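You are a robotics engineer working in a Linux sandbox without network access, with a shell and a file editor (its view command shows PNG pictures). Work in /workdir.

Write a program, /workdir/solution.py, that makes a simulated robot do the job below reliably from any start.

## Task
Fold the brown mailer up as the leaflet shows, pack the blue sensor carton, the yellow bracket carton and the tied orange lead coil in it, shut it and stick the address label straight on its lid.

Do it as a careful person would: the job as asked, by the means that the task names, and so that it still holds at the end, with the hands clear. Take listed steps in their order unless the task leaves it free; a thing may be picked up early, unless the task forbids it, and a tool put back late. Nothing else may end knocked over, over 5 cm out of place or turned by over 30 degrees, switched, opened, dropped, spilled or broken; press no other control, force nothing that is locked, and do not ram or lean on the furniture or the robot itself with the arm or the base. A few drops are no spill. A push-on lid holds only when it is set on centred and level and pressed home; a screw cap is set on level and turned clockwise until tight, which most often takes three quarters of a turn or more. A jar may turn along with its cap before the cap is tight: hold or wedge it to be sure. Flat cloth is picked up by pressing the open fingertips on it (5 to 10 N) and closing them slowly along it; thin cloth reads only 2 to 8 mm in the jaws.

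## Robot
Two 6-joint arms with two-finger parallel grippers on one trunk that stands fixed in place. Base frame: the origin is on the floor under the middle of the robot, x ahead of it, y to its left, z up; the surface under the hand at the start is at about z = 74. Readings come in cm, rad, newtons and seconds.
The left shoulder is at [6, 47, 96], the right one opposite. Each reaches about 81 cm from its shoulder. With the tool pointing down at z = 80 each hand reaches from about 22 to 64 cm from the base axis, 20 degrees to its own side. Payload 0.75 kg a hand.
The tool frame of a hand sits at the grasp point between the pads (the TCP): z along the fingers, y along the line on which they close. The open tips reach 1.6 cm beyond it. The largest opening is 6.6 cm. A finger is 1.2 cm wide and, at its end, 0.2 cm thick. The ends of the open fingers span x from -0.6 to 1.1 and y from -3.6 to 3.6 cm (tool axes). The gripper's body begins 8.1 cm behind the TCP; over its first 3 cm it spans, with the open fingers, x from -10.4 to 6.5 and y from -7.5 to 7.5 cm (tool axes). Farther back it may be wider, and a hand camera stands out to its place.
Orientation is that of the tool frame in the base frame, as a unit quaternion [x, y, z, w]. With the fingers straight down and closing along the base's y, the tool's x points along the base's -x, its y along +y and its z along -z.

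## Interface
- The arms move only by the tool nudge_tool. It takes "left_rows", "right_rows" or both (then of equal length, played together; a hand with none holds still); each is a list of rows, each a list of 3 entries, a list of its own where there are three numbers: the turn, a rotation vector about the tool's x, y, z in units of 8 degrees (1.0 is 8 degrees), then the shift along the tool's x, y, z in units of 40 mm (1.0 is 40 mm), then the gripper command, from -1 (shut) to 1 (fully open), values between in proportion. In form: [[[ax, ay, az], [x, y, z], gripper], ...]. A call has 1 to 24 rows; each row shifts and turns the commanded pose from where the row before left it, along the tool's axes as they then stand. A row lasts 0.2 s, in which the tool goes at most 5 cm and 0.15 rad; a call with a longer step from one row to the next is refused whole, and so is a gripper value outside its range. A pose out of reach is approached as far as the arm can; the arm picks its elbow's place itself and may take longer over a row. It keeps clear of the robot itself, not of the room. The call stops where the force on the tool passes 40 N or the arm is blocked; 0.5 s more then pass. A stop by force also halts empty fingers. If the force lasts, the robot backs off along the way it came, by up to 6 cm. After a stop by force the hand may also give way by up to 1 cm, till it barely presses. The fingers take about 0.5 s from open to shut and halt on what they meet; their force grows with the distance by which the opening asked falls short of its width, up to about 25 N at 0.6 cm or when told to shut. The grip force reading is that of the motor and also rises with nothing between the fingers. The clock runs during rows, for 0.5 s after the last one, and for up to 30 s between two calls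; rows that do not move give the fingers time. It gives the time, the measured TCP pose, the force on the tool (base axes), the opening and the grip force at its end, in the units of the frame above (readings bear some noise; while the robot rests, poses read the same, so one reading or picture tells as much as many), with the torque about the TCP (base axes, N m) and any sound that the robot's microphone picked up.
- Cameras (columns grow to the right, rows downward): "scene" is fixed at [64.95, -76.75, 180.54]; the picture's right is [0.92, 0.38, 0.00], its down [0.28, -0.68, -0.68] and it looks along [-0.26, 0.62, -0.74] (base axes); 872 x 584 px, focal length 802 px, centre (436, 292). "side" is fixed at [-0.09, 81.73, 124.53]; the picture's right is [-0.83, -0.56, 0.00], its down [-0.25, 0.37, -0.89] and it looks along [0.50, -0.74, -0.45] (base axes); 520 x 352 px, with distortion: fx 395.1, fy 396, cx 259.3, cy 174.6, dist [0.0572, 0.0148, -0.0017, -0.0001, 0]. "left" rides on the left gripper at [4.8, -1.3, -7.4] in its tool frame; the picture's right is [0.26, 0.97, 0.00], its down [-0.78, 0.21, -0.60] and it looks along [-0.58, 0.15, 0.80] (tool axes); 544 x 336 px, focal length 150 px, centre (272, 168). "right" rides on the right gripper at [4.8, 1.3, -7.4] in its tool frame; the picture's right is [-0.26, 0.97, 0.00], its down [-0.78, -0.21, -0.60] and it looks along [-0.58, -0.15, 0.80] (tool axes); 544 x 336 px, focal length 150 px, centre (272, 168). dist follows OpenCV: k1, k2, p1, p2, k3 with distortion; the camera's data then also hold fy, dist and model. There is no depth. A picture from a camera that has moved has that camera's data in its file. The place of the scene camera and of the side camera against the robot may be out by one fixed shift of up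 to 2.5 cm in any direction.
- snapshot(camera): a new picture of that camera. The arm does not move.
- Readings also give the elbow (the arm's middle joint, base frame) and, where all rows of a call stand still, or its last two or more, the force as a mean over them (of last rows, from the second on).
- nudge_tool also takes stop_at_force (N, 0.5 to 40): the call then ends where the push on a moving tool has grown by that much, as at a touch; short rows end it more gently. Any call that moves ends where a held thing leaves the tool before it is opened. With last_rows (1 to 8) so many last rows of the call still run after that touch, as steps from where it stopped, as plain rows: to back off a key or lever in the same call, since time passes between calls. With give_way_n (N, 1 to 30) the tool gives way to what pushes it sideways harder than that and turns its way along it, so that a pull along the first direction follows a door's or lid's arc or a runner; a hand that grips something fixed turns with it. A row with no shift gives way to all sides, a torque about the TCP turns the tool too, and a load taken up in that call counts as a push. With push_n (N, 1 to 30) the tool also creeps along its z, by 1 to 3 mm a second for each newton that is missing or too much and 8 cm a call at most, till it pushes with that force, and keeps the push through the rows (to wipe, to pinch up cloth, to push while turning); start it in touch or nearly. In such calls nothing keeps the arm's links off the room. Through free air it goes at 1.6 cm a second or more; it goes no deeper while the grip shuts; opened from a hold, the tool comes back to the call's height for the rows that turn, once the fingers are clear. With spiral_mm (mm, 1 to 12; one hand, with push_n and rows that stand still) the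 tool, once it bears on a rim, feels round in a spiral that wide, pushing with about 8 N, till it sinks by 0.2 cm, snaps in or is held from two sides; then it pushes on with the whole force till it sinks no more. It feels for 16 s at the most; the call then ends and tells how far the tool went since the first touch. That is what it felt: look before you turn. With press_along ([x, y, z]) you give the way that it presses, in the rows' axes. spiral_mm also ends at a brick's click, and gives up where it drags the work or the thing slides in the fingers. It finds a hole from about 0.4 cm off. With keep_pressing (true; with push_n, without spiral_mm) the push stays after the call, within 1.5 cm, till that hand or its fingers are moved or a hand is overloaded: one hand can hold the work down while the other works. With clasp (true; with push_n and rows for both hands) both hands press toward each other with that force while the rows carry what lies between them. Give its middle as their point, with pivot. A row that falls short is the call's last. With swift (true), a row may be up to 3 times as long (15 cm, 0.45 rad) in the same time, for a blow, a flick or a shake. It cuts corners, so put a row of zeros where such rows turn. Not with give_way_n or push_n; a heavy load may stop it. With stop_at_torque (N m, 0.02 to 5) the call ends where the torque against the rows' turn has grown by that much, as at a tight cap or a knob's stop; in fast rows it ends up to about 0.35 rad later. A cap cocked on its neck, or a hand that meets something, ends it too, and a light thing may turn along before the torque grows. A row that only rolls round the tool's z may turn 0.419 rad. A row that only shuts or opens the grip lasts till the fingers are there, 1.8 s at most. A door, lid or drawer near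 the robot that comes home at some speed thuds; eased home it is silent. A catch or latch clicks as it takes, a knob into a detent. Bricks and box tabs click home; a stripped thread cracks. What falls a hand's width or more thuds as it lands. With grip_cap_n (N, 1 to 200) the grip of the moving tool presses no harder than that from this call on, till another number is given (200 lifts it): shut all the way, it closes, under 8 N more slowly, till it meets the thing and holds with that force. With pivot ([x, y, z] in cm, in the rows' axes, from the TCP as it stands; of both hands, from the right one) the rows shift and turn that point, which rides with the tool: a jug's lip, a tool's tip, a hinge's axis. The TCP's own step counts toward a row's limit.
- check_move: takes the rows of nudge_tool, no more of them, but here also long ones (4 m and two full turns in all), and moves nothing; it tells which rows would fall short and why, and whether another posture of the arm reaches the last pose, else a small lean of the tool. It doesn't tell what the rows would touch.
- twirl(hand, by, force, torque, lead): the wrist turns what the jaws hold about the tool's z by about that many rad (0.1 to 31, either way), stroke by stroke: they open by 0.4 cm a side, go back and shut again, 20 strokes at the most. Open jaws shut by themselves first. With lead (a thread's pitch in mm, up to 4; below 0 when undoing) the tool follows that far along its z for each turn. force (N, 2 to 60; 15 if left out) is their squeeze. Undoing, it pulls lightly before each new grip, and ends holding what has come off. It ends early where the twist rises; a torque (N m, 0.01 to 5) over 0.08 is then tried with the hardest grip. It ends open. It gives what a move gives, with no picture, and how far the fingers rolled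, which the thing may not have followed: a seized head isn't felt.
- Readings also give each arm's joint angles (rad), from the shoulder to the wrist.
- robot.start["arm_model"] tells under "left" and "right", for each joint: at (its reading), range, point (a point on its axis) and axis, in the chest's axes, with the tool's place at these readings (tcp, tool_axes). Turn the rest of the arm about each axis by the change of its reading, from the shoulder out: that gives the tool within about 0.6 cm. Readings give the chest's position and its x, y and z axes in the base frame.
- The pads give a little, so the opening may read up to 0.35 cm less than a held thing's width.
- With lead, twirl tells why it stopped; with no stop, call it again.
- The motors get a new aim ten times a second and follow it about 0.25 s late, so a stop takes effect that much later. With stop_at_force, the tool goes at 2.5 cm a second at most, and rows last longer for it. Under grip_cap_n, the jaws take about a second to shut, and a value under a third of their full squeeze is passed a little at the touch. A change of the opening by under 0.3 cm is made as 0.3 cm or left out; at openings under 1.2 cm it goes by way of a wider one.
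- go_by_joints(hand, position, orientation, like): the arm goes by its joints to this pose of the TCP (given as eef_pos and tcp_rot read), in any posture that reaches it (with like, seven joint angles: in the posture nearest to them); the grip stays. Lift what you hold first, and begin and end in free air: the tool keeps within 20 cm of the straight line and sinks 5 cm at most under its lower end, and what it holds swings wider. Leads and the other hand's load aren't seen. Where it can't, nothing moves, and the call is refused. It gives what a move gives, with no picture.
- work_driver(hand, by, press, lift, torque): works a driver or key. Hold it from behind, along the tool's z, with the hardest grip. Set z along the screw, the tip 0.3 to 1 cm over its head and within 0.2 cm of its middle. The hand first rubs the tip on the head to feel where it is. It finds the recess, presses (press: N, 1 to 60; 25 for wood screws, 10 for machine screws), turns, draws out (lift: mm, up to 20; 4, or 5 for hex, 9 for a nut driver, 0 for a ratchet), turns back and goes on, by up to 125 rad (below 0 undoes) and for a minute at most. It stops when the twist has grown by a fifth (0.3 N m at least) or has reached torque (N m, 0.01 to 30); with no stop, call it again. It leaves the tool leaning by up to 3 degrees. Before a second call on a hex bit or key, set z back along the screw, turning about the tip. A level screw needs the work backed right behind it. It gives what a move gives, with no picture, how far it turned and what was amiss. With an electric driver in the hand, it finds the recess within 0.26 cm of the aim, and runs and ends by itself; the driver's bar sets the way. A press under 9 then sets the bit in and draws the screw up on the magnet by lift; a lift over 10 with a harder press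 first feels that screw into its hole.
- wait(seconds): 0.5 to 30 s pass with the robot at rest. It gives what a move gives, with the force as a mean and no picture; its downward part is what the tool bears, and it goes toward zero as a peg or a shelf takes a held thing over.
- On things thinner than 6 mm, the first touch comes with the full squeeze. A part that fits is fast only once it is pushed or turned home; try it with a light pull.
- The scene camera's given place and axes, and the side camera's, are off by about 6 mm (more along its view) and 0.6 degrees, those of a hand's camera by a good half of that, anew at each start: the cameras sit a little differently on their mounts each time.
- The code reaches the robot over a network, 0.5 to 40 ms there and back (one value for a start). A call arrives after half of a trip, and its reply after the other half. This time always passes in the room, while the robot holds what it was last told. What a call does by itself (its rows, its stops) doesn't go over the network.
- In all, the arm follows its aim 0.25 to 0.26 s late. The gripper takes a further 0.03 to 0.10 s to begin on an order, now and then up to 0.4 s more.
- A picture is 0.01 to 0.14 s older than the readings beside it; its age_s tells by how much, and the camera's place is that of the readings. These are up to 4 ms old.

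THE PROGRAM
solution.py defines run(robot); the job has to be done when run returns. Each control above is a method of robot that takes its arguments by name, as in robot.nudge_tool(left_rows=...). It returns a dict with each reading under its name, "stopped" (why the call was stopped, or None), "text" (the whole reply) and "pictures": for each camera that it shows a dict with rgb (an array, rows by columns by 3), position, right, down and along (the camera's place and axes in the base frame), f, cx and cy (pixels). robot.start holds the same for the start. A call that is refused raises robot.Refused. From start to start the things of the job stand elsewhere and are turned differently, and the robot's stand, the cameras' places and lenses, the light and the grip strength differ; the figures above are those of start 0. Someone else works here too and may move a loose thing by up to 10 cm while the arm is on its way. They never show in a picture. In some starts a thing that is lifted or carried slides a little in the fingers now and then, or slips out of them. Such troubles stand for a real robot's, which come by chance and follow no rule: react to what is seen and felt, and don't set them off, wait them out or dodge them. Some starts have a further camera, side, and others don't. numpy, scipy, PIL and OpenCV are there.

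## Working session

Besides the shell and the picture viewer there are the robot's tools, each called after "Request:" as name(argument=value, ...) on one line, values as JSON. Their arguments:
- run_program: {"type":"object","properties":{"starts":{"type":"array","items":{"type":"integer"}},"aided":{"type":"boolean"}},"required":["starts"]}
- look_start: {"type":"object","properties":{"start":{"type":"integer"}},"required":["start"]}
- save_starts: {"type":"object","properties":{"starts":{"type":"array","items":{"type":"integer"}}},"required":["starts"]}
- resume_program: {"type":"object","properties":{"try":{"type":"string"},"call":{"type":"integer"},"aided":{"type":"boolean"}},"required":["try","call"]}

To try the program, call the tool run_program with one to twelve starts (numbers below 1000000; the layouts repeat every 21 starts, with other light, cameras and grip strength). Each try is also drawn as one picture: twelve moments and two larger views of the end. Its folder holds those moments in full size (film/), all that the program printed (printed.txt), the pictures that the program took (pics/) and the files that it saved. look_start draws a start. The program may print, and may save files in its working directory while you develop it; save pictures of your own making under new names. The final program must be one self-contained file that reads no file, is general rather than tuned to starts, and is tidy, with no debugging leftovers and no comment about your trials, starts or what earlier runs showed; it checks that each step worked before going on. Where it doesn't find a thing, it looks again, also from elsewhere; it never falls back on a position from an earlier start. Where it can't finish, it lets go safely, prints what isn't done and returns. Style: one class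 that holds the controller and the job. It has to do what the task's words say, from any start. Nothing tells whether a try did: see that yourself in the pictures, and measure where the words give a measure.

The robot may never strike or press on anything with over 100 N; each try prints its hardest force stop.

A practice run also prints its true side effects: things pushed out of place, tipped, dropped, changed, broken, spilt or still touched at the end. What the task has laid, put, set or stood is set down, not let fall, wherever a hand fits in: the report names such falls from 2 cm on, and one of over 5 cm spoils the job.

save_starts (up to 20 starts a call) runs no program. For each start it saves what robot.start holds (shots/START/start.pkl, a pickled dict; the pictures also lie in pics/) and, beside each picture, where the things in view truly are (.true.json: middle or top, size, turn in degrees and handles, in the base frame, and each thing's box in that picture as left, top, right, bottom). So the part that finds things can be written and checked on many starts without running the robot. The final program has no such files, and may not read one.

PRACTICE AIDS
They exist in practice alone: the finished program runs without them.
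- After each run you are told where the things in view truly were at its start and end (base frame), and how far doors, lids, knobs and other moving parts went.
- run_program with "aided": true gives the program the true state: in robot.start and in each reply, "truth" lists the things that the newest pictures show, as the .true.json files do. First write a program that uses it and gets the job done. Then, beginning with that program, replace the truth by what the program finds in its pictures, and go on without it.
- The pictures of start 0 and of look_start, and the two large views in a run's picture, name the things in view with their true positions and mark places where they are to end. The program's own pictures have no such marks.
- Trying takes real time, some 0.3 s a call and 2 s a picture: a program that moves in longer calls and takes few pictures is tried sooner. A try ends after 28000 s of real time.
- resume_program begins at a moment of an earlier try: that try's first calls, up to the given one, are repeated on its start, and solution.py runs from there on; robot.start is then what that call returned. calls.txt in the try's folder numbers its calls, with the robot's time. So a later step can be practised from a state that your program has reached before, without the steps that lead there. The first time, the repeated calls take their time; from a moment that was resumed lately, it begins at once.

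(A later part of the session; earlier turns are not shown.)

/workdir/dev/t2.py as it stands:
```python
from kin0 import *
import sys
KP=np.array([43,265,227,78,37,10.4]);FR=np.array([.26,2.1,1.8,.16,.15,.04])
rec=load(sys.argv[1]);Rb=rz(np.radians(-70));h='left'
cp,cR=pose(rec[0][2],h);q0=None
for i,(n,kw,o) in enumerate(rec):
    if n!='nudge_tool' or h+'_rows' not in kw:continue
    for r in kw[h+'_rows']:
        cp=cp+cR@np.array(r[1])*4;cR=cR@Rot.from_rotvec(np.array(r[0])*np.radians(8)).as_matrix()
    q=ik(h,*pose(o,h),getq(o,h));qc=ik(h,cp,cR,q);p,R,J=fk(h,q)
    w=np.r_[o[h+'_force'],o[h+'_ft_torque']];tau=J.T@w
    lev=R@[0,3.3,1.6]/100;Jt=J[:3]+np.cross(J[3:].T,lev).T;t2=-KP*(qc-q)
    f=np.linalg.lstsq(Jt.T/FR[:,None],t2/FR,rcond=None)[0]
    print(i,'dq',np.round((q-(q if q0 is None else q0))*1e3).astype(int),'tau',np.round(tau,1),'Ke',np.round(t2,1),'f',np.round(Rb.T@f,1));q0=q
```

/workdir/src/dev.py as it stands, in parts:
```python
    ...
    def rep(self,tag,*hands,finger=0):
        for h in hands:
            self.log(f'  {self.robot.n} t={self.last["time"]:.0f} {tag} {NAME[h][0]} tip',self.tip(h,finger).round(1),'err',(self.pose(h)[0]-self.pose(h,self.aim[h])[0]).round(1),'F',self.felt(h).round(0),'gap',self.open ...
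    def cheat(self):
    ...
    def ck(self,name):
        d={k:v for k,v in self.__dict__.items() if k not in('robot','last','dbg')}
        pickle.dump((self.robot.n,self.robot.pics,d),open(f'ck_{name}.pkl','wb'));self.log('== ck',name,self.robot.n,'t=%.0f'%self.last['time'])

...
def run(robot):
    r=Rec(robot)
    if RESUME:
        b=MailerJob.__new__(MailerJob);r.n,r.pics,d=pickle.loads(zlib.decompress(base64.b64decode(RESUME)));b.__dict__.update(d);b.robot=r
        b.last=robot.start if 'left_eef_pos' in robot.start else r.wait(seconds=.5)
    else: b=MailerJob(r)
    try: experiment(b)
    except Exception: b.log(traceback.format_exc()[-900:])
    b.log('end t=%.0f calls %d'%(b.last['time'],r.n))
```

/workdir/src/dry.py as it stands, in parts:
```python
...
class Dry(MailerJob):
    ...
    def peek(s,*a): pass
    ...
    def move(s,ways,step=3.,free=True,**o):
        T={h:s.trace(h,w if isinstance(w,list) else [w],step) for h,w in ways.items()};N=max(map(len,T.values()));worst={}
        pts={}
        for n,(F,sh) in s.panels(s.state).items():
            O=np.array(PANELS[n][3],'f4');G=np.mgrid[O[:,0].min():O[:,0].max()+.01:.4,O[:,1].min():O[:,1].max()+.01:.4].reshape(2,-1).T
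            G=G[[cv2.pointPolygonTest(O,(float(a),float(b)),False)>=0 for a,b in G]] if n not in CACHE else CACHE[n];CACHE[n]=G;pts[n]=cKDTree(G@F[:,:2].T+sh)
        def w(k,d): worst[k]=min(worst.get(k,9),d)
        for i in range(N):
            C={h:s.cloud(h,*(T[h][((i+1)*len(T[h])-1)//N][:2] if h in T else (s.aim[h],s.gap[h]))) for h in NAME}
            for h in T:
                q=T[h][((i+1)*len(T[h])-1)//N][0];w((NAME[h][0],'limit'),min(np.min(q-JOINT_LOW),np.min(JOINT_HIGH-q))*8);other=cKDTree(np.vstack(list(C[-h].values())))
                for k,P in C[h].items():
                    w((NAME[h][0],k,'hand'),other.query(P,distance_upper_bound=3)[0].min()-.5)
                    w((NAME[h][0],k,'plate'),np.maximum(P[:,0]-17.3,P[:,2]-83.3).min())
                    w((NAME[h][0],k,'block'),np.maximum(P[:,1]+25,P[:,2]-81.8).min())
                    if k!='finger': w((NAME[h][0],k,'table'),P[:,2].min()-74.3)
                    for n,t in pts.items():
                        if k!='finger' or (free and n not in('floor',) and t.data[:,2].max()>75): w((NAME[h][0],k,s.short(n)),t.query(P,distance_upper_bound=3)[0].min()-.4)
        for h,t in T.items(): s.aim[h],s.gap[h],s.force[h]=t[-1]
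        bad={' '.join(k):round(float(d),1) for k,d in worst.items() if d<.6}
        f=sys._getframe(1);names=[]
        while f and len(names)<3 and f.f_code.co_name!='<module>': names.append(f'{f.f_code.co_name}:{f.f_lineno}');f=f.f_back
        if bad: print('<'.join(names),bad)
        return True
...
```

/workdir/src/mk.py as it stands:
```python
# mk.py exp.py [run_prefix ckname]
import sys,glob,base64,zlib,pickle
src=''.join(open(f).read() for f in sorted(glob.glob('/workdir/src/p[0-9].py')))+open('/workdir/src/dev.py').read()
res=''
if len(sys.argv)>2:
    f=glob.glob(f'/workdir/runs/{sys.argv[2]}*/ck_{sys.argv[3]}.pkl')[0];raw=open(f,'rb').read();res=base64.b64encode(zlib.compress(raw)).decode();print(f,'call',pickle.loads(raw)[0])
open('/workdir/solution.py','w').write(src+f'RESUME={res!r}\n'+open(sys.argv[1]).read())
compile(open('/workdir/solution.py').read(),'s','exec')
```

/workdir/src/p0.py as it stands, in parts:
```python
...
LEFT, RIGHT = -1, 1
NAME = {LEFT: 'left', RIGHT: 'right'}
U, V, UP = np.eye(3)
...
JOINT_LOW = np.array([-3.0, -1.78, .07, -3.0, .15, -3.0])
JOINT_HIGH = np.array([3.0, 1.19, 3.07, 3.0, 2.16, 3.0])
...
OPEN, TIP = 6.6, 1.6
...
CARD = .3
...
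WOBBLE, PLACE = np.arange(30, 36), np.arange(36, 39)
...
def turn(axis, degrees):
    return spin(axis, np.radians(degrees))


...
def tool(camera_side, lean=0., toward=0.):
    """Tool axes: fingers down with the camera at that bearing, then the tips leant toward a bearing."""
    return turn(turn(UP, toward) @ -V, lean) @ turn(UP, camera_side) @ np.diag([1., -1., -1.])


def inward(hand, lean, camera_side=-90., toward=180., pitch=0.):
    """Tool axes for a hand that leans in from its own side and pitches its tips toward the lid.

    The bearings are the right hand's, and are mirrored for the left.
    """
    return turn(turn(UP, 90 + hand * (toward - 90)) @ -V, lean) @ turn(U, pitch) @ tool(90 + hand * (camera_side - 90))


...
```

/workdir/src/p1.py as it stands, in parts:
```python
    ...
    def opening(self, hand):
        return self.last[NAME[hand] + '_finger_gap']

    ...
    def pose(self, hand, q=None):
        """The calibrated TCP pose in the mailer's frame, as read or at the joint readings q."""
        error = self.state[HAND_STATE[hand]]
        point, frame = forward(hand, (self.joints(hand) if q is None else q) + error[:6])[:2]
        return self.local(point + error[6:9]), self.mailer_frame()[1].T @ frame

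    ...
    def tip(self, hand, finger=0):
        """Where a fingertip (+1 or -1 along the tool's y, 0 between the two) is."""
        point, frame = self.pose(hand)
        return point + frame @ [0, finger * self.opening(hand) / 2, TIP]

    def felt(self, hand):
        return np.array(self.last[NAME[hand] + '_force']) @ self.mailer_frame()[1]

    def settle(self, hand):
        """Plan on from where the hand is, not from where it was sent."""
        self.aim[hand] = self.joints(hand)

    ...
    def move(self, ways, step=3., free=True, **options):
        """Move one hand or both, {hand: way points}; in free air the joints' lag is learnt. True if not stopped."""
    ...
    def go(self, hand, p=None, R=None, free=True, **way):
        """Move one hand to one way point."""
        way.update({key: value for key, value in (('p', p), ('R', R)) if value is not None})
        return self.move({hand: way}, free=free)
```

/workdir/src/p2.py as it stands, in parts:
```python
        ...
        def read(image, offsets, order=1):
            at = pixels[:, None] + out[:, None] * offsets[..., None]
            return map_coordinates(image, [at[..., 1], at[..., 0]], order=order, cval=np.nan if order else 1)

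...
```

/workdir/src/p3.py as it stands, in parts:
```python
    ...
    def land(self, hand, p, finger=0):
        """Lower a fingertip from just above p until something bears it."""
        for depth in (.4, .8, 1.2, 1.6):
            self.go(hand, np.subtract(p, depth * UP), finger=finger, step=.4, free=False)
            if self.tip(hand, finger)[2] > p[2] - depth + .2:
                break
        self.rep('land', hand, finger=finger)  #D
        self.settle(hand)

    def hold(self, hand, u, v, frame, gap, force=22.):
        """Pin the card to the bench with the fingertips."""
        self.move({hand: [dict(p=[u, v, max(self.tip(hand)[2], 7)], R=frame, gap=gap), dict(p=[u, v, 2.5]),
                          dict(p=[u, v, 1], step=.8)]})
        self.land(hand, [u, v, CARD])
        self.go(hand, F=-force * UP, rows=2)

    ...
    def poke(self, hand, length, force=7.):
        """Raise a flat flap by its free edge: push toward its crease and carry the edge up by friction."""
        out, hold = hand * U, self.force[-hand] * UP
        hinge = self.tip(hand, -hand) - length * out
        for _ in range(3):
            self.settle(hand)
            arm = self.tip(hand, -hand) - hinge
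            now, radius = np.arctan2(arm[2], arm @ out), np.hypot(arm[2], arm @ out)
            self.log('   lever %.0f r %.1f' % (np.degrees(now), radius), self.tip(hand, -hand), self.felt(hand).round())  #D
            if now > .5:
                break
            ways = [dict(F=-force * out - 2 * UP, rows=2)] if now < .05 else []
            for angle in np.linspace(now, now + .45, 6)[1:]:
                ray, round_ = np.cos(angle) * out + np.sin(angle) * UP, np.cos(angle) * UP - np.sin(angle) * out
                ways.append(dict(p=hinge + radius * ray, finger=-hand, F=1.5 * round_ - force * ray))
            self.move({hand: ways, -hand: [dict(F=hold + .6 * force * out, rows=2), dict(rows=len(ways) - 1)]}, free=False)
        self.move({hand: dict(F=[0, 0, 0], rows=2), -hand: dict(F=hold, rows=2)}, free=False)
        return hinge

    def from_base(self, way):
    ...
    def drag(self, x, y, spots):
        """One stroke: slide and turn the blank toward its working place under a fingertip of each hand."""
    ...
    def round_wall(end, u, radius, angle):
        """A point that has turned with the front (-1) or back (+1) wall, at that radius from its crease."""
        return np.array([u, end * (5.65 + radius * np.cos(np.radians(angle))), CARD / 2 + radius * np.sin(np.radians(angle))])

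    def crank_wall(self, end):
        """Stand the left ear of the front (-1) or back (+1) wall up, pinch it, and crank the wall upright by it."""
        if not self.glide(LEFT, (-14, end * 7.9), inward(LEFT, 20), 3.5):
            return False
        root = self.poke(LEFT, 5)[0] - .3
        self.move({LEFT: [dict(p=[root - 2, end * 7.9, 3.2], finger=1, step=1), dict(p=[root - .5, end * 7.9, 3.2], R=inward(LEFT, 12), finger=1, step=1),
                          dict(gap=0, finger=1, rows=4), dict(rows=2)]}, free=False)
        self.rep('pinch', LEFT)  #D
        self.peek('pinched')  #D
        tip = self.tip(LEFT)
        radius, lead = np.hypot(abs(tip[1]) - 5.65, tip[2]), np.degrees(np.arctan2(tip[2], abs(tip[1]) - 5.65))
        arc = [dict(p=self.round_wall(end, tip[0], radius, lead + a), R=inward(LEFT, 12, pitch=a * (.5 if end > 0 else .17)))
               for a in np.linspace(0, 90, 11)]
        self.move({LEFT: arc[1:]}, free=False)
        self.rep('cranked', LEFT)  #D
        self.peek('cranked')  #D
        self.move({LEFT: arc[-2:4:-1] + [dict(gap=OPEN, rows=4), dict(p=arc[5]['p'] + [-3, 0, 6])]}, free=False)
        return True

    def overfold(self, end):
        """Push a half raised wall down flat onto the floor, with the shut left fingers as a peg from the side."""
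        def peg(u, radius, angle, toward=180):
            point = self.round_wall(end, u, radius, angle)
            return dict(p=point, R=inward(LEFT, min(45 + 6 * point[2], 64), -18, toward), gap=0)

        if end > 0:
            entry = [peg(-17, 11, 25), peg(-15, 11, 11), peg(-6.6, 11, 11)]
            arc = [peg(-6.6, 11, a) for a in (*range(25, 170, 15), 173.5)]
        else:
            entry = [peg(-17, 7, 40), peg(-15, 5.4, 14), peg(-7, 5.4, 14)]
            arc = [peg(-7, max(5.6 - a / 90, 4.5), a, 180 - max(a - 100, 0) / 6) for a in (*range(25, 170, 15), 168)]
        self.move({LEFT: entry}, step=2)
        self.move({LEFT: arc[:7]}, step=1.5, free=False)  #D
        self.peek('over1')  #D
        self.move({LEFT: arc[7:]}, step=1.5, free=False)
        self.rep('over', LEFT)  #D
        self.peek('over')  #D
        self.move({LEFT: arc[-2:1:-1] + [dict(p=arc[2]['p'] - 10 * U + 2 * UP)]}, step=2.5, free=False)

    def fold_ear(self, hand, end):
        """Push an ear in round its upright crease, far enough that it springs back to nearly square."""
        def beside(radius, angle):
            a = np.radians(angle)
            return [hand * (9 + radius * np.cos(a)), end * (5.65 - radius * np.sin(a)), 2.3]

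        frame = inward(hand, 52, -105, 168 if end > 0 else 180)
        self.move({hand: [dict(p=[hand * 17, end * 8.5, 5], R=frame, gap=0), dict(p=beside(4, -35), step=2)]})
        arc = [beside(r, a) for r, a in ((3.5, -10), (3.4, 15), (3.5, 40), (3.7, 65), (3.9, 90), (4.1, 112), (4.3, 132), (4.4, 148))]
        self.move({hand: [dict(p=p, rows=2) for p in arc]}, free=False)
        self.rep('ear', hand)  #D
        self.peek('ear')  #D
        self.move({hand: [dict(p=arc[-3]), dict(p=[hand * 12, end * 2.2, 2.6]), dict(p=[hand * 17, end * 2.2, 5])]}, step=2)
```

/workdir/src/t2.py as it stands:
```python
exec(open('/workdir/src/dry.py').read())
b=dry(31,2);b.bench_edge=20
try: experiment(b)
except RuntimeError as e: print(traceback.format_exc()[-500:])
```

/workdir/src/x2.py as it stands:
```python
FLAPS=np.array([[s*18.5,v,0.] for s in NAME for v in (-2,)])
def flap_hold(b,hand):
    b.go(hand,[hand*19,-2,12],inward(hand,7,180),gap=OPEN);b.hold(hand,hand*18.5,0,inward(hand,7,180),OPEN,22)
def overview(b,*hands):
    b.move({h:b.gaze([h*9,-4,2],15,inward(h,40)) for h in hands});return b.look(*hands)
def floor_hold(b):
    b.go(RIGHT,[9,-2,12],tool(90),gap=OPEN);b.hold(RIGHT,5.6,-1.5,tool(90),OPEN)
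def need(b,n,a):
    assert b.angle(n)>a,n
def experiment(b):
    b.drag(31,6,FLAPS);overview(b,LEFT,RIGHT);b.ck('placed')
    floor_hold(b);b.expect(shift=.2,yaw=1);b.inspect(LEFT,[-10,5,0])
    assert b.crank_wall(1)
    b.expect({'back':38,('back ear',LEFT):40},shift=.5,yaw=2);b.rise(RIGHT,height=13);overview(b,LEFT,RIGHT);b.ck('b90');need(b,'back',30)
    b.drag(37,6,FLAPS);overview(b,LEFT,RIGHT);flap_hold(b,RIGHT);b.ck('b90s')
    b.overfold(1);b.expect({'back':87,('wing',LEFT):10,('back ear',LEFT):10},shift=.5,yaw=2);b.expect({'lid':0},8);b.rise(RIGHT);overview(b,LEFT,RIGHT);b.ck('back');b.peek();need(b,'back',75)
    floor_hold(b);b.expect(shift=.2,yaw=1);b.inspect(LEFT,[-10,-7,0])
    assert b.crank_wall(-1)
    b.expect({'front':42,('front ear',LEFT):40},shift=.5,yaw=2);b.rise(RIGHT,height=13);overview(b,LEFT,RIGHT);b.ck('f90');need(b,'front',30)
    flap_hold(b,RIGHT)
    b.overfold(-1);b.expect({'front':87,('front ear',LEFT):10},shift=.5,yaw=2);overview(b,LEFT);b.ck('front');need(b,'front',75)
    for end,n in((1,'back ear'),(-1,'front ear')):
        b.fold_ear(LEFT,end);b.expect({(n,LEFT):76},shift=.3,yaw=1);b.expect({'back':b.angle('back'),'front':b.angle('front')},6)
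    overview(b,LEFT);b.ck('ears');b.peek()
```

```bash
cd /workdir; ./L; python3 sheet.py last scene 4 0.8 200,150,650,520
```

```text
/workdir/runs/023_start20
  18 t=22 land l tip [-18.5  -1.9   0. ] err [0.  0.1 0.5] F [-6. -3. 19.] gap 0.0
  22 t=27 land r tip [18.4 -1.8 -0.1] err [-0.1  0.2  0.4] F [ 3. -3. 15.] gap 0.0
  24 t=30 dragged l tip [-25.   -0.7   0.1] err [-0.4  0.5  0.1] F [-1. -5.  6.] gap 0.0
  24 t=30 dragged r tip [12.5 -3.4 -0. ] err [ 0.1 -0.2  0. ] F [1. 3. 4.] gap 0.0
 look pic9 l ok 222 0.25 [ 31.    5.3 -91.1] err [ 0.1 -0.1 -0.1] 
 look pic10 r ok 220 0.25 [ 30.8   5.3 -91.3] err [-0.1 -0.1 -0.3] 
== ck placed 28 t=33
  33 t=44 land r tip [ 5.5 -1.4 -0.1] err [-0.1  0.1  0.4] F [ 8. -5. 10.] gap 6.6
 look pic11 l ok 178 0.25 [ 31.    5.4 -91.5] err [-0.  -0.2 -0.5] 
  38 t=49 land l tip [-16.3   8.1  -0.1] err [0.2 0.2 0.3] F [-4. -5. 10.] gap 3.56
  39 t=49 glide l tip [-16.2   7.9  -0.1] err [-0.2  0.  -0.3] F [ 2.  3. -2.] gap 3.51
  40 t=50 glide l tip [-15.5   7.9   0.3] err [-0.1  0.1 -0.1] F [-1. -1. -2.] gap 3.51
  41 t=51 glide l tip [-14.9   8.    0.1] err [-0.1  0.1 -0. ] F [-3. -3.  1.] gap 3.51
  42 t=52 glide l tip [-14.    8.1  -0.1] err [-0.6  0.3 -0. ] F [-5. -5.  3.] gap 3.54
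   lever 0 r 5.0 [-13.95   8.11  -0.09] [-5. -5.  3.]
   lever 21 r 5.0 [-13.6    8.11   1.73] [-11.   0.  -0.]
   lever 43 r 5.1 [-12.64   8.12   3.38] [-11.  -1.   5.]
  46 t=60 pinch l tip [-10.    7.8   2.8] err [-0.2 -0.1 -0.4] F [ 4.  3. -2.] gap 0.0
 #47 pic12 pinched TRUE [31.0, 5.6] -91.0  bearL=16
  48 t=62 cranked l tip [-10.5   3.1   2.1] err [-0.5  0.3 -0.2] F [2. 0. 2.] gap 0.0
 #49 pic13 cranked TRUE [31.0, 5.6] -91.0  bearL=16
 look pic14 l ok 218 0.25 [ 30.8   5.4 -91.2] err [-0.2 -0.1 -0.2] bearL=14(16)
 look pic15 r ok 214 0.25 [ 30.8   5.4 -91.2] err [-0.2 -0.1 -0.2] bearL=15(16)
== ck b90 55 t=74
Traceback (most recent call last):
  File "solution.py", line 738, in run
    try: experiment(b)
         ~~~~~~~~~~^^^
  File "solution.py", line 755, in experiment
    b.expect({'back':38,('back ear',LEFT):40},shift=.5,yaw=2);b.rise(RIGHT,height=13);overview(b,LEFT,RIGHT);b.ck('b90');need(b,'back',30)
                                                                                                                         ~~~~^^^^^^^^^^^^^
  File "solution.py", line 750, in need
    assert b.angle(n)>a,n
           ^^^^^^^^^^^^
AssertionError: back

end t=74 calls 55
/workdir/runs/023_start20 2
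```

```bash
cd /workdir/src; python3 - <<'E'
s=open('p3.py').read()
s=s.replace('''            if now > .5:
                break
''','''            if now > .7 or radius < length - .9:
                break
''').replace("np.linspace(now, now + .45, 6)[1:]","np.linspace(now, min(now + .5, .92), 6)[1:]")
s=s.replace('''        self.move({hand: dict(F=[0, 0, 0], rows=2), -hand: dict(F=hold, rows=2)}, free=False)
        return hinge
''','''        self.settle(hand)
        self.move({hand: [dict(F=[0, 0, 0], rows=2), dict(p=hinge + (length + 1.3) * out + 2.5 * UP, finger=-hand, step=1.5)],
                   -hand: [dict(F=hold, rows=2), dict(rows=2)]}, free=False)
        return hinge
''')
a=s.index("        root = self.poke(LEFT, 5)");b=s.index("        self.rep('pinch'")
s=s[:a]+'''        root = self.poke(LEFT, 5)[0]
        under = [dict(p=[root - out, end * 7.9, z], R=inward(LEFT, lean), finger=1)
                 for out, z, lean in ((6, .55, 42), (4.4, .55, 42), (3.2, 1.1, 42), (1.8, 2.1, 32), (.4, 2.8, 12))]
        self.move({LEFT: under + [dict(gap=0, finger=1, rows=4), dict(rows=2)]}, step=1, free=False)
'''+s[b:]
open('p3.py','w').write(s)
s=open('x2.py').read()
s=s.replace("    b.drag(31,6,FLAPS);overview(b,LEFT,RIGHT);b.ck('placed')\n","")
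open('x2.py','w').write(s)
E
python3 mk.py x2.py 023 placed
```

```text
/workdir/runs/023_start20/ck_placed.pkl call 28
```

Request:
resume_program(try="023_start20", call=28, aided=true)

```text
start 20: the program ran to its end; ended at 76 s after 27 calls; force stops 0; side effects: none; picture: runs/024_start20/film.png
truly, at the start (base frame, cm): brown mailer middle [31.3, 0.2, 74.1], turned -87.0 degrees; blue sensor carton middle [35.0, 38.4, 74.9], turned -115.0 degrees; brown mailer inside top [31.7, 0.3, 74.3], turned -87.0 degrees; yellow bracket carton middle [44.7, 23.5, 74.9], turned 130.0 degrees; tied orange lead coil middle [64.7, 34.0, 74.8], turned -112.0 degrees; address label middle [27.2, -33.1, 81.5], turned -118.0 degrees; brown mailer back wall middle [39.8, 0.7, 74.1], turned to -0.0 degrees (shut 90.0, open 0.0); brown mailer right back ear middle [40.3, -10.8, 74.1], turned to 0.0 degrees (shut 90.0, open 0.0); brown mailer right outer wall middle [32.0, -12.0, 74.1], turned to -0.0 degrees (shut 90.0, open 0.0); brown mailer right wall top middle [32.2, -15.2, 74.1], turned to 0.0 degrees (shut 90.0, open 0.0); brown mailer front wall middle [22.8, -0.2, 74.1], turned to 0.0 degrees (shut 90.0, open 0.0); brown mailer right front ear middle [23.5, -11.7, 74.1], turned to -0.0 degrees (shut 90.0, open 0.0); brown mailer lid middle [48.2, 1.2, 74.1], turned to -0.0 degrees (shut 90.0, open 0.0); brown mailer right inner wall middle [32.3, -18.4, 74.1], turned to 0.0 degrees (shut 90.0, open 0.0); brown mailer right lid wing middle [48.9, -9.1, 74.1], turned to 0.0 degrees (shut 90.0, open 0.0); brown mailer left back ear middle [39.0, 12.2, 74.1], turned to 0.0 degrees (shut 90.0, open 0.0)
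truly, at the end (base frame, cm): brown mailer middle [30.2, 5.8, 74.2], turned -86.0 degrees; blue sensor carton middle [35.0, 38.4, 74.9], turned -115.0 degrees; brown mailer inside top [30.6, 5.8, 74.3], turned -86.0 degrees; yellow bracket carton middle [44.7, 23.5, 74.9], turned 130.0 degrees; tied orange lead coil middle [64.7, 34.0, 74.8], turned -112.0 degrees; address label middle [27.2, -33.1, 81.5], turned -118.0 degrees; brown mailer left inner wall middle [28.9, 24.4, 74.2], turned to 0.0 degrees (shut 90.0, open 0.0); brown mailer right inner wall middle [31.5, -12.8, 74.2], turned to 0.1 degrees (shut 90.0, open 0.0); brown mailer left wall top middle [29.1, 21.2, 74.2], turned to -0.0 degrees (shut 90.0, open 0.0); brown mailer right wall top middle [31.3, -9.7, 74.2], turned to -0.1 degrees (shut 90.0, open 0.0); brown mailer left back ear middle [37.4, 17.2, 76.4], turned to 41.5 degrees (shut 90.0, open 0.0); brown mailer left outer wall middle [29.4, 18.0, 74.2], turned to 0.0 degrees (shut 90.0, open 0.0); brown mailer right outer wall middle [31.1, -6.4, 74.2], turned to 0.0 degrees (shut 90.0, open 0.0); brown mailer right front ear middle [22.6, -6.2, 74.2], turned to 0.0 degrees (shut 90.0, open 0.0); brown mailer right back ear middle [39.3, -5.1, 74.8], turned to 0.0 degrees (shut 90.0, open 0.0); brown mailer left front ear middle [21.0, 16.7, 74.2], turned to 0.0 degrees (shut 90.0, open 0.0)
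truly, parts that move: brown mailer back wall turns from 90 (shut) to 0 (open) degrees: -0 at the start, -0 to 37.5 on the way, 12.8 at the end; brown mailer right back ear turns from 90 (shut) to 0 (open) degrees: 0 at the start, 0 to 0 on the way, 0 at the end; brown mailer right outer wall turns from 90 (shut) to 0 (open) degrees: -0 at the start, -0 to -0 on the way, 0 at the end; brown mailer right wall top turns from 90 (shut) to 0 (open) degrees: 0 at the start, -0.1 to 0 on the way, -0.1 at the end; brown mailer front wall turns from 90 (shut) to 0 (open) degrees: 0 at the start, 0 to 0 on the way, 0 at the end; brown mailer right front ear turns from 90 (shut) to 0 (open) degrees: -0 at the start, -0 to -0 on the way, 0 at the end; brown mailer lid turns from 90 (shut) to 0 (open) degrees: -0 at the start, -0 to -0 on the way, -0 at the end; brown mailer right inner wall turns from 90 (shut) to 0 (open) degrees: 0 at the start, 0 to 0.1 on the way, 0.1 at the end
```

```bash
cd /workdir; ./L | grep -v "glide\|^ *\(File\|~\|\^\)"; python3 sheet.py last scene 4 0.8 200,150,650,520
```

```text
/workdir/runs/024_start20
  33 t=43 land r tip [ 5.5 -1.4 -0.1] err [-0.1  0.1  0.4] F [ 5. -3.  9.] gap 6.6
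 look pic11 l ok 178 0.25 [ 31.    5.4 -91.5] err [-0.  -0.2 -0.5] 
  38 t=49 land l tip [-16.3   8.1  -0.1] err [0.1 0.2 0.3] F [-7. -6. 12.] gap 3.54
   lever 0 r 5.0 [-13.93   8.11  -0.07] [-6. -4.  5.]
   lever 25 r 5.0 [-13.49   8.13   2.07] [-11.   0.   0.]
   lever 51 r 5.1 [-12.1    8.15   3.91] [-9.  0.  6.]
  46 t=62 pinch l tip [-9.3  7.9  2.5] err [ 0.1  0.  -0.3] F [ 5.  5. -0.] gap 0.18
 #47 pic12 pinched TRUE [31.0, 5.6] -91.0  bearL=78
  48 t=64 cranked l tip [-9.7  4.5  3.5] err [-0.4  1.3  1. ] F [-2.  3. 14.] gap 0.23
 #49 pic13 cranked TRUE [30.3, 5.8] -87.0  back=38 bearL=78
 look pic14 l ok 219 0.25 [ 30.1   5.7 -86.4] err [-0.1 -0.1 -0.4] back=12 bearL=40(42)
 look pic15 r ok 198 0.25 [ 30.    5.7 -86.4] err [-0.2 -0.1 -0.4] back=12 bearL=40(42)
== ck b90 55 t=76
Traceback (most recent call last):
AssertionError: back

end t=76 calls 55
/workdir/runs/024_start20 2
```

```bash
cd /workdir/src; python3 - <<'E'
s=open('p3.py').read()
s=s.replace("[dict(gap=0, finger=1, rows=4), dict(rows=2)]}, step=1, free=False)","[dict(gap=0, finger=1, rows=4), dict(rows=4)]}, step=1, free=False, grip_cap_n=5)")
s=s.replace("dict(p=arc[5]['p'] + [-3, 0, 6])]}, free=False)","dict(p=arc[5]['p'] + [-3, 0, 6])]}, free=False, grip_cap_n=200)")
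s=s.replace("""        self.move({LEFT: arc[-2:4:-1] + [dict(gap=OPEN""","""        self.move({LEFT: arc[-2:4:-1]}, free=False)
        self.move({LEFT: [dict(gap=OPEN""")
s=s.replace("self.felt(h).round(0),'gap',self.opening(h))","X")
open('p3.py','w').write(s)
s=open('dev.py').read()
s=s.replace("'gap',self.opening(h))","'gap',self.opening(h),self.last[NAME[h]+'_finger_force'])").replace("traceback.format_exc()[-900:]","'EXC',*[l.strip() for l in traceback.format_exc().split('\\n') if 'File' in l or 'Error' in l or 'Refused' in l][1:]")
open('dev.py','w').write(s)
E
python3 mk.py x2.py 023 placed
```

```text
/workdir/runs/023_start20/ck_placed.pkl call 28
```

Request:
resume_program(try="023_start20", call=28, aided=true)

```text
start 20: the program ran to its end; ended at 79 s after 28 calls; force stops 0; side effects: none; picture: runs/025_start20/film.png
truly, at the start (base frame, cm): brown mailer middle [31.3, 0.2, 74.1], turned -87.0 degrees; blue sensor carton middle [35.0, 38.4, 74.9], turned -115.0 degrees; brown mailer inside top [31.7, 0.3, 74.3], turned -87.0 degrees; yellow bracket carton middle [44.7, 23.5, 74.9], turned 130.0 degrees; tied orange lead coil middle [64.7, 34.0, 74.8], turned -112.0 degrees; address label middle [27.2, -33.1, 81.5], turned -118.0 degrees; brown mailer back wall middle [39.8, 0.7, 74.1], turned to -0.0 degrees (shut 90.0, open 0.0); brown mailer right back ear middle [40.3, -10.8, 74.1], turned to 0.0 degrees (shut 90.0, open 0.0); brown mailer right outer wall middle [32.0, -12.0, 74.1], turned to -0.0 degrees (shut 90.0, open 0.0); brown mailer right wall top middle [32.2, -15.2, 74.1], turned to 0.0 degrees (shut 90.0, open 0.0); brown mailer front wall middle [22.8, -0.2, 74.1], turned to 0.0 degrees (shut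 90.0, open 0.0); brown mailer right front ear middle [23.5, -11.7, 74.1], turned to -0.0 degrees (shut 90.0, open 0.0); brown mailer lid middle [48.2, 1.2, 74.1], turned to -0.0 degrees (shut 90.0, open 0.0); brown mailer right inner wall middle [32.3, -18.4, 74.1], turned to 0.0 degrees (shut 90.0, open 0.0); brown mailer right lid wing middle [48.9, -9.1, 74.1], turned to 0.0 degrees (shut 90.0, open 0.0); brown mailer left back ear middle [39.0, 12.2, 74.1], turned to 0.0 degrees (shut 90.0, open 0.0)
truly, at the end (base frame, cm): brown mailer middle [30.0, 5.7, 74.2], turned -85.0 degrees; blue sensor carton middle [35.0, 38.4, 74.9], turned -115.0 degrees; brown mailer inside top [30.4, 5.8, 74.3], turned -85.0 degrees; yellow bracket carton middle [44.7, 23.5, 74.9], turned 131.0 degrees; tied orange lead coil middle [64.7, 34.0, 74.8], turned -112.0 degrees; address label middle [27.2, -33.1, 81.5], turned -118.0 degrees; brown mailer right inner wall middle [31.6, -12.9, 74.2], turned to 0.1 degrees (shut 90.0, open 0.0); brown mailer left inner wall middle [28.4, 24.3, 74.2], turned to 0.1 degrees (shut 90.0, open 0.0); brown mailer left wall top middle [28.6, 21.2, 74.2], turned to -0.0 degrees (shut 90.0, open 0.0); brown mailer right wall top middle [31.3, -9.7, 74.2], turned to -0.0 degrees (shut 90.0, open 0.0); brown mailer left outer wall middle [28.9, 17.9, 74.2], turned to -0.0 degrees (shut 90.0, open 0.0); brown mailer left back ear middle [37.4, 17.3, 75.8], turned to 42.1 degrees (shut 90.0, open 0.0); brown mailer right outer wall middle [31.0, -6.5, 74.2], turned to 0.2 degrees (shut 90.0, open 0.0); brown mailer right front ear middle [22.6, -6.4, 74.2], turned to 0.4 degrees (shut 90.0, open 0.0); brown mailer right back ear middle [39.3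, -5.0, 74.2], turned to 0.0 degrees (shut 90.0, open 0.0); brown mailer left front ear middle [20.6, 16.5, 74.2], turned to 0.0 degrees (shut 90.0, open 0.0)
truly, parts that move: brown mailer back wall turns from 90 (shut) to 0 (open) degrees: -0 at the start, -0.2 to 10.9 on the way, -0.2 at the end; brown mailer right back ear turns from 90 (shut) to 0 (open) degrees: 0 at the start, 0 to 0 on the way, 0 at the end; brown mailer right outer wall turns from 90 (shut) to 0 (open) degrees: -0 at the start, -0 to 0.2 on the way, 0.2 at the end; brown mailer right wall top turns from 90 (shut) to 0 (open) degrees: 0 at the start, -0.1 to 0 on the way, -0 at the end; brown mailer front wall turns from 90 (shut) to 0 (open) degrees: 0 at the start, 0 to 0.2 on the way, 0.2 at the end; brown mailer right front ear turns from 90 (shut) to 0 (open) degrees: -0 at the start, -0 to 0.4 on the way, 0.4 at the end; brown mailer lid turns from 90 (shut) to 0 (open) degrees: -0 at the start, -0 to -0 on the way, -0 at the end; brown mailer right inner wall turns from 90 (shut) to 0 (open) degrees: 0 at the start, 0 to 0.1 on the way, 0.1 at the end
```

```bash
cd /workdir; ./L | grep -v "glide"; python3 sheet.py last scene 4 0.8 200,150,650,520
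```

```text
/workdir/runs/025_start20
  33 t=43 land r tip [ 5.5 -1.4 -0.1] err [-0.1  0.1  0.4] F [ 7. -3.  7.] gap 6.58 0.3
 look pic11 l ok 179 0.25 [ 31.    5.4 -91.5] err [-0.  -0.2 -0.5] 
  38 t=48 land l tip [-16.3   8.2  -0.1] err [0.1 0.3 0.3] F [-6. -5. 10.] gap 3.56 1.7
   lever 0 r 5.0 [-13.94   8.16  -0.08] [-7. -7.  6.]
   lever 26 r 5.0 [-13.42   8.2    2.1 ] [-12.  -1.   0.]
   lever 50 r 5.1 [-12.2    8.2    3.82] [-10.  -2.   5.]
  46 t=63 pinch l tip [-9.6  7.9  2.3] err [-0.2  0.  -0.5] F [4. 3. 0.] gap 0.34 9.9
 #47 pic12 pinched TRUE [31.0, 5.6] -91.0  bearL=71
  48 t=66 cranked l tip [-10.4   5.    3.2] err [-0.8  1.6  0.7] F [1. 8. 7.] gap 0.31 6.8
 #49 pic13 cranked TRUE [29.9, 5.9] -84.0  back=11 bearL=74
 look pic14 l ok 230 0.25 [ 29.9   5.6 -85.4] err [-0.1 -0.1 -0.4] bearL=41(42)
 look pic15 r ok 215 0.25 [ 29.8   5.6 -85.6] err [-0.2 -0.1 -0.6] bearL=41(42)
== ck b90 56 t=78
EXC File "solution.py", line 758, in experiment File "solution.py", line 754, in need AssertionError: back
end t=78 calls 56
/workdir/runs/025_start20 2
```

```bash
cd /workdir/src; python3 - <<'E'
s=open('p3.py').read()
a=s.index("        root = self.poke(LEFT, 5)");b=s.index("    def overfold")
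s=s[:a]+'''        root = self.poke(LEFT, 5)[0]
        lean, pitch, sweep = (12, -35, 86) if end > 0 else (30, 42, 74)
        under = [dict(p=[root - out, end * 7.9, z], R=inward(LEFT, 42 + t * (lean - 42), pitch=t * pitch), finger=1)
                 for out, z, t in ((6, .55, 0), (4.4, .55, 0), (3.2, 1.1, 0), (2, 2, .3), (.2 + 2.8 * np.tan(np.radians(lean)), 2.8, 1))]
        self.move({LEFT: under + [dict(gap=0, finger=1, rows=4), dict(rows=2)]}, step=1, free=False)
        self.rep('pinch', LEFT)  #D
        self.peek('pinched')  #D
        self.settle(LEFT)
        hinge = np.array([0, end * 5.65, CARD / 2])
        arm, frame = self.tip(LEFT) - hinge, self.pose(LEFT)[1]
        arc = [dict(p=hinge + turn(U, end * a) @ arm + a / 400 * UP, R=turn(U, end * a) @ frame) for a in np.linspace(0, sweep, 13)]
        self.move({LEFT: arc[1:]}, free=False)
        self.rep('cranked', LEFT)  #D
        self.peek('cranked')  #D
        away = arc[6]['p'] - 7 * arc[6]['R'][:, 2] - 2 * U
        self.move({LEFT: arc[-2:5:-1] + [dict(gap=3, rows=3), dict(p=away)]}, free=False)
        return True

'''+s[b:]
a=s.index("    def overfold");b=s.index("    def fold_ear")
s=s[:a]+'''    def crease_back(self):
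        """Push the half raised back wall and lid down over the floor, with the shut left fingers as a peg from the side."""
        def peg(u, angle):
            point = self.round_wall(1, u, 11, angle)
            return dict(p=point, R=inward(LEFT, min(45 + 6 * point[2], 64), -15), gap=0)

        arc = [peg(-6.6, a) for a in (*range(25, 170, 15), 173.5)]
        self.move({LEFT: [peg(-17, 25), peg(-15, 11), peg(-6.6, 11)]}, step=2)
        self.move({LEFT: arc[:7]}, step=1.5, free=False)  #D
        self.peek('over1')  #D
        self.move({LEFT: arc[7:]}, step=1.5, free=False)
        self.rep('over', LEFT)  #D
        self.peek('over')  #D
        self.move({LEFT: arc[-2:1:-1] + [dict(p=arc[2]['p'] - 10 * U + 2 * UP)]}, step=2.5, free=False)

    def crease_front(self):
        """Push the half raised front wall down over the floor."""
        frame = tool(-115, 32, 65)
        self.move({LEFT: [dict(p=[-14, -9, 10], R=frame, gap=0), dict(p=[2.5, -12, 8]), dict(p=[2.5, -12, 1.3], step=2)]})
        arc = [self.round_wall(-1, 2.5, 4.5, a) for a in (*range(40, 170, 15), 172)]
        self.move({LEFT: [dict(p=p) for p in [[2.5, -10.4, 1.7]] + arc] + [dict(F=-6 * UP, rows=2)]}, step=1.2, free=False)
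        self.rep('front', LEFT)  #D
        self.peek('front')  #D
        self.move({LEFT: [dict(p=p, F=[0, 0, 0]) for p in arc[-2:1:-1]] + [dict(p=[2.5, -9.5, 8]), dict(p=[-12, -9.5, 11])]})

'''+s[b:]
open('p3.py','w').write(s)
s=open('x2.py').read()
s=s.replace("b.overfold(1)","b.crease_back()").replace("b.overfold(-1)","b.crease_front()").replace("b.drag(37,6","b.drag(35,6").replace("need(b,'back',75)\n","need(b,'back',75)\n    b.drag(42,6,FLAPS);overview(b,LEFT,RIGHT);b.ck('at42')\n").replace("'front':42","'front':35").replace("'front',30","'front',25")
open('x2.py','w').write(s)
E
python3 mk.py x2.py 023 placed; sed -i 's/dry(31,2)/dry(31,6)/' t2.py; python3 t2.py
```

```text
/workdir/runs/023_start20/ck_placed.pkl call 28
crease_back:662<experiment:766 {'l rail wingL': -0.3, 'l finger wingL': -0.3}
crease_back:663<experiment:766 {'l rail wingL': 0.4}
drag:616<experiment:767 {'l rail wingL': -0.3, 'r rail wingR': -0.2}
rise:552<drag:618<experiment:767 {'l rail wingL': -0.2, 'r rail wingR': -0.1}
go:285<land:19<hold:542 {'r limit': 0.5}
go:285<hold:543<floor_hold:758 {'r limit': 0.5}
poke:584<crank_wall:637<experiment:769 {'r limit': 0.5}
poke:584<crank_wall:637<experiment:769 {'r limit': 0.5}
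poke:586<crank_wall:637<experiment:769 {'r limit': 0.5}
unreachable -1 [np.float64(-10.11658075373096), -7.9, 2.8] 0.6 [ -48.   23.  135. -172.   19.  116.]
Traceback (most recent call last):
  File "/workdir/src/t2.py", line 3, in <module>
    try: experiment(b)
         ~~~~~~~~~~^^^
  File "<string>", line 769, in experiment
  File "<string>", line 641, in crank_wall
  File "<string>", line 23, in move
  File "<string>", line 219, in trace
RuntimeError: the left hand cannot reach where it has to
```

```bash
cd /workdir/src; sed -i 's/else (30, 42, 74)/else (40, 22, 63)/; s/\[2.5, -/[4.5, -/g; s/round_wall(-1, 2.5,/round_wall(-1, 4.5,/' p3.py; python3 - <<'E'
s=open('x2.py').read()
s=s.replace("b.go(RIGHT,[9,-2,12],tool(90),gap=OPEN);b.hold(RIGHT,5.6,-1.5,tool(90),OPEN)","R=inward(RIGHT,0,90,pitch=10*(b.state[PLACE[0]]>37));b.go(RIGHT,[9,-2,12],R,gap=OPEN);b.hold(RIGHT,5.6,-1.5,R,OPEN)").replace("'front':35","'front':28").replace("'front',25","'front',20").replace("inward(hand,7,180)","inward(hand,12,180)")
open('x2.py','w').write(s)
s=open('dry.py').read()
s=s.replace("w((NAME[h][0],'limit'),min(np.min(q-JOINT_LOW),np.min(JOINT_HIGH-q))*8)","mg=np.minimum(q-JOINT_LOW,JOINT_HIGH-q);w((NAME[h][0],'limit%d'%(mg.argmin()+1)),mg.min()*5)").replace("        if bad: print","        if bad and not names[0].startswith(('go','land','rise')): print")
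open('dry.py','w').write(s)
E
python3 mk.py x2.py 023 placed;python3 t2.py
```

```text
/workdir/runs/023_start20/ck_placed.pkl call 28
crease_back:662<experiment:766 {'l rail wingL': -0.3, 'l finger wingL': -0.3}
crease_back:663<experiment:766 {'l rail wingL': 0.4}
drag:616<experiment:767 {'l rail wingL': -0.3, 'r rail wingR': -0.2}
crank_wall:648<experiment:769 {'l rail wingL': -0.3}
crank_wall:652<experiment:769 {'l rail wingL': -0.2}
crease_front:673<experiment:772 {'l limit5': 0.4, 'l cam plate': 0.5}
fold_ear:687<experiment:774 {'l finger bearL': 0.6}
fold_ear:689<experiment:774 {'l rail lid': 0.6, 'l wrist wingL': 0.1}
fold_ear:689<experiment:774 {'l rail fearL': 0.5}
fold_ear:692<experiment:774 {'l finger fearL': -0.3}
```

Request:
resume_program(try="023_start20", call=28, aided=true)

```text
start 20: the program ran to its end; ended at 121 s after 56 calls; force stops 0; side effects: none; picture: runs/026_start20/film.png
truly, at the start (base frame, cm): brown mailer middle [31.3, 0.2, 74.1], turned -87.0 degrees; blue sensor carton middle [35.0, 38.4, 74.9], turned -115.0 degrees; brown mailer inside top [31.7, 0.3, 74.3], turned -87.0 degrees; yellow bracket carton middle [44.7, 23.5, 74.9], turned 130.0 degrees; tied orange lead coil middle [64.7, 34.0, 74.8], turned -112.0 degrees; address label middle [27.2, -33.1, 81.5], turned -118.0 degrees; brown mailer back wall middle [39.8, 0.7, 74.1], turned to -0.0 degrees (shut 90.0, open 0.0); brown mailer right back ear middle [40.3, -10.8, 74.1], turned to 0.0 degrees (shut 90.0, open 0.0); brown mailer right outer wall middle [32.0, -12.0, 74.1], turned to -0.0 degrees (shut 90.0, open 0.0); brown mailer right wall top middle [32.2, -15.2, 74.1], turned to 0.0 degrees (shut 90.0, open 0.0); brown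 mailer front wall middle [22.8, -0.2, 74.1], turned to 0.0 degrees (shut 90.0, open 0.0); brown mailer right front ear middle [23.5, -11.7, 74.1], turned to -0.0 degrees (shut 90.0, open 0.0); brown mailer lid middle [48.2, 1.2, 74.1], turned to -0.0 degrees (shut 90.0, open 0.0); brown mailer right inner wall middle [32.3, -18.4, 74.1], turned to 0.0 degrees (shut 90.0, open 0.0); brown mailer right lid wing middle [48.9, -9.1, 74.1], turned to 0.0 degrees (shut 90.0, open 0.0); brown mailer left back ear middle [39.0, 12.2, 74.1], turned to 0.0 degrees (shut 90.0, open 0.0)
truly, at the end (base frame, cm): brown mailer middle [34.0, 6.2, 74.2], turned -89.0 degrees; blue sensor carton middle [35.0, 38.4, 74.9], turned -115.0 degrees; brown mailer inside top [34.4, 6.2, 74.3], turned -89.0 degrees; yellow bracket carton middle [44.7, 23.5, 74.9], turned 130.0 degrees; tied orange lead coil middle [64.7, 34.0, 74.8], turned -112.0 degrees; address label middle [27.2, -33.1, 81.5], turned -118.0 degrees; brown mailer left inner wall middle [33.6, 24.9, 74.2], turned to 0.4 degrees (shut 90.0, open 0.0); brown mailer right inner wall middle [34.3, -12.5, 74.2], turned to 0.4 degrees (shut 90.0, open 0.0); brown mailer left wall top middle [33.7, 21.7, 74.2], turned to 0.2 degrees (shut 90.0, open 0.0); brown mailer right wall top middle [34.3, -9.3, 74.2], turned to -0.1 degrees (shut 90.0, open 0.0); brown mailer left back ear middle [40.9, 17.1, 77.1], turned to 43.5 degrees (shut 90.0, open 0.0); brown mailer left outer wall middle [33.7, 18.5, 74.2], turned to 0.1 degrees (shut 90.0, open 0.0); brown mailer right outer wall middle [34.2, -6.0, 74.2], turned to -0.1 degrees (shut 90.0, open 0.0); brown mailer right back ear middle [42.2, -5.1, 75.6], turned to -0.8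 degrees (shut 90.0, open 0.0); brown mailer right front ear middle [25.8, -5.4, 74.2], turned to 1.1 degrees (shut 90.0, open 0.0); brown mailer left front ear middle [25.3, 17.5, 74.2], turned to 0.2 degrees (shut 90.0, open 0.0)
truly, parts that move: brown mailer back wall turns from 90 (shut) to 0 (open) degrees: -0 at the start, -0 to 82.5 on the way, 31.3 at the end; brown mailer right back ear turns from 90 (shut) to 0 (open) degrees: 0 at the start, -0.8 to 2.6 on the way, -0.8 at the end; brown mailer right outer wall turns from 90 (shut) to 0 (open) degrees: -0 at the start, -0.5 to 5.5 on the way, -0.1 at the end; brown mailer right wall top turns from 90 (shut) to 0 (open) degrees: 0 at the start, -0.1 to 1.5 on the way, -0.1 at the end; brown mailer front wall turns from 90 (shut) to 0 (open) degrees: 0 at the start, 0 to 0 on the way, 0 at the end; brown mailer right front ear turns from 90 (shut) to 0 (open) degrees: -0 at the start, -0 to 4.7 on the way, 1.1 at the end; brown mailer lid turns from 90 (shut) to 0 (open) degrees: -0 at the start, -0.4 to -0 on the way, -0.4 at the end; brown mailer right inner wall turns from 90 (shut) to 0 (open) degrees: 0 at the start, 0 to 0.6 on the way, 0.4 at the end
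```

```bash
cd /workdir; ./L | grep -v "glide\|land"; python3 sheet.py last scene 5 0.7 200,150,650,520
```

```text
/workdir/runs/026_start20
 look pic11 l ok 178 0.25 [ 30.9   5.4 -91.5] err [-0.1 -0.2 -0.5] 
   lever 0 r 5.0 [-13.93   8.05  -0.07] [-6. -4.  5.]
   lever 25 r 5.0 [-13.48   8.07   2.03] [-11.   1.   0.]
   lever 50 r 5.1 [-12.22   8.1    3.85] [-9. -0.  6.]
  46 t=63 pinch l tip [-9.4  8.   2.7] err [ 0.3  0.1 -0.1] F [6. 7. 0.] gap 0.18 33.1
 #47 pic12 pinched TRUE [31.0, 5.6] -91.0  bearL=77
  48 t=66 cranked l tip [-9.2  3.1  2.9] err [ 0.2 -0.2  0. ] F [ 0. -5.  4.] gap 0.18 32.7
 #49 pic13 cranked TRUE [30.9, 5.6] -90.0  back=82 bearL=76
 look pic14 l ok 201 0.25 [ 30.8   5.5 -91.1] err [-0.2 -0.1 -0.1] back=33 bearL=39(41)
 look pic15 r ok 178 0.25 [ 30.8   5.5 -91.1] err [-0.2 -0.1 -0.1] back=33 bearL=40(41)
== ck b90 55 t=78
  64 t=89 dragged l tip [-19.4   1.8   0.2] err [-0.3 -0.1  0. ] F [-1.  3.  8.] gap 0.0 26.3
  64 t=89 dragged r tip [18.5  2.9 -0.1] err [ 0.5  0.3 -0. ] F [ 2. -5.  8.] gap 0.0 25.9
 look pic16 l ok 198 0.50 [ 34.5   6.1 -90.3] err [ 0.1 -0.  -0.3] back=33 bearL=40(40)
 look pic17 r ok 174 0.50 [ 34.4   6.  -90.3] err [ 0.  -0.1 -0.3] back=32 bearL=40(40)
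== ck b90s 73 t=101
 #76 pic18 over1 TRUE [34.0, 6.2] -89.0  back=31 bearL=44 wingL=-2
  77 t=111 over l tip [-6.7 -4.9  1. ] err [-0.1  0.4 -0.4] F [-1. -1. -3.] gap 0.0 24.7
 #78 pic19 over TRUE [34.0, 6.2] -89.0  bearL=44
 look pic20 l ok 199 0.25 [ 33.8   6.1 -89.1] err [-0.2 -0.1 -0.1] back=33 lid=-4 bearL=42(44)
 look pic21 r ok 182 0.25 [ 33.8   6.  -89.2] err [-0.2 -0.2 -0.2] back=33 lid=-4 bearL=42(44)
== ck back 83 t=121
 #84 pic22  TRUE [34.0, 6.2] -89.0  bearL=44
EXC File "solution.py", line 766, in experiment File "solution.py", line 760, in need AssertionError: back
end t=121 calls 84
/workdir/runs/026_start20 5
```

View /workdir/v/s.png

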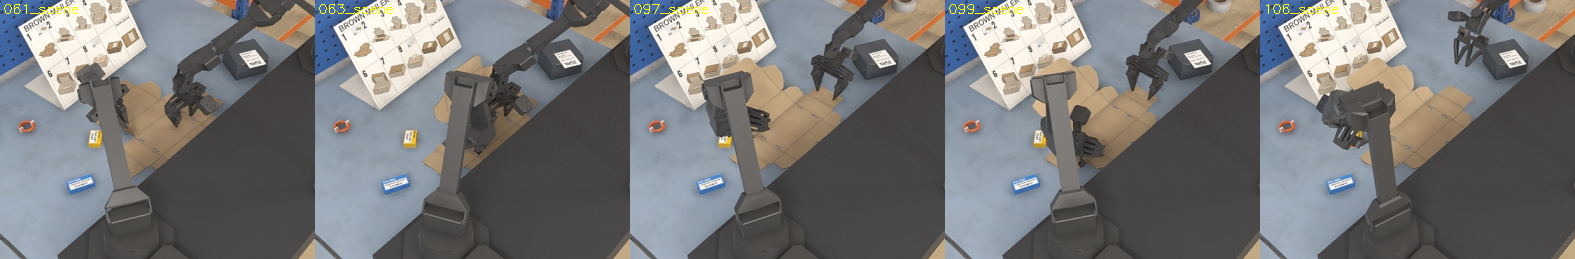

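```bash
cd /workdir/src; cat > x3.py <<'E'
def experiment(b):
    def peg(u, angle):
        point = b.round_wall(1, u, 11, angle)
        return dict(p=point, R=inward(LEFT, min(45 + 6 * point[2], 64), -15), gap=0)
    for w in [[peg(-17,25),peg(-15,11)],peg(-10.5,11),peg(-6.6,11),peg(-6.6,25),peg(-6.6,40),peg(-6.6,55),peg(-6.6,70),peg(-6.6,85)]:
        b.move({LEFT:w},step=1.5,free=False);b.rep('p',LEFT);b.peek('','right');b.robot.snapshot(camera='left')
E
python3 mk.py x3.py 026 b90s
```

```text
/workdir/runs/026_start20/ck_b90s.pkl call 73
```

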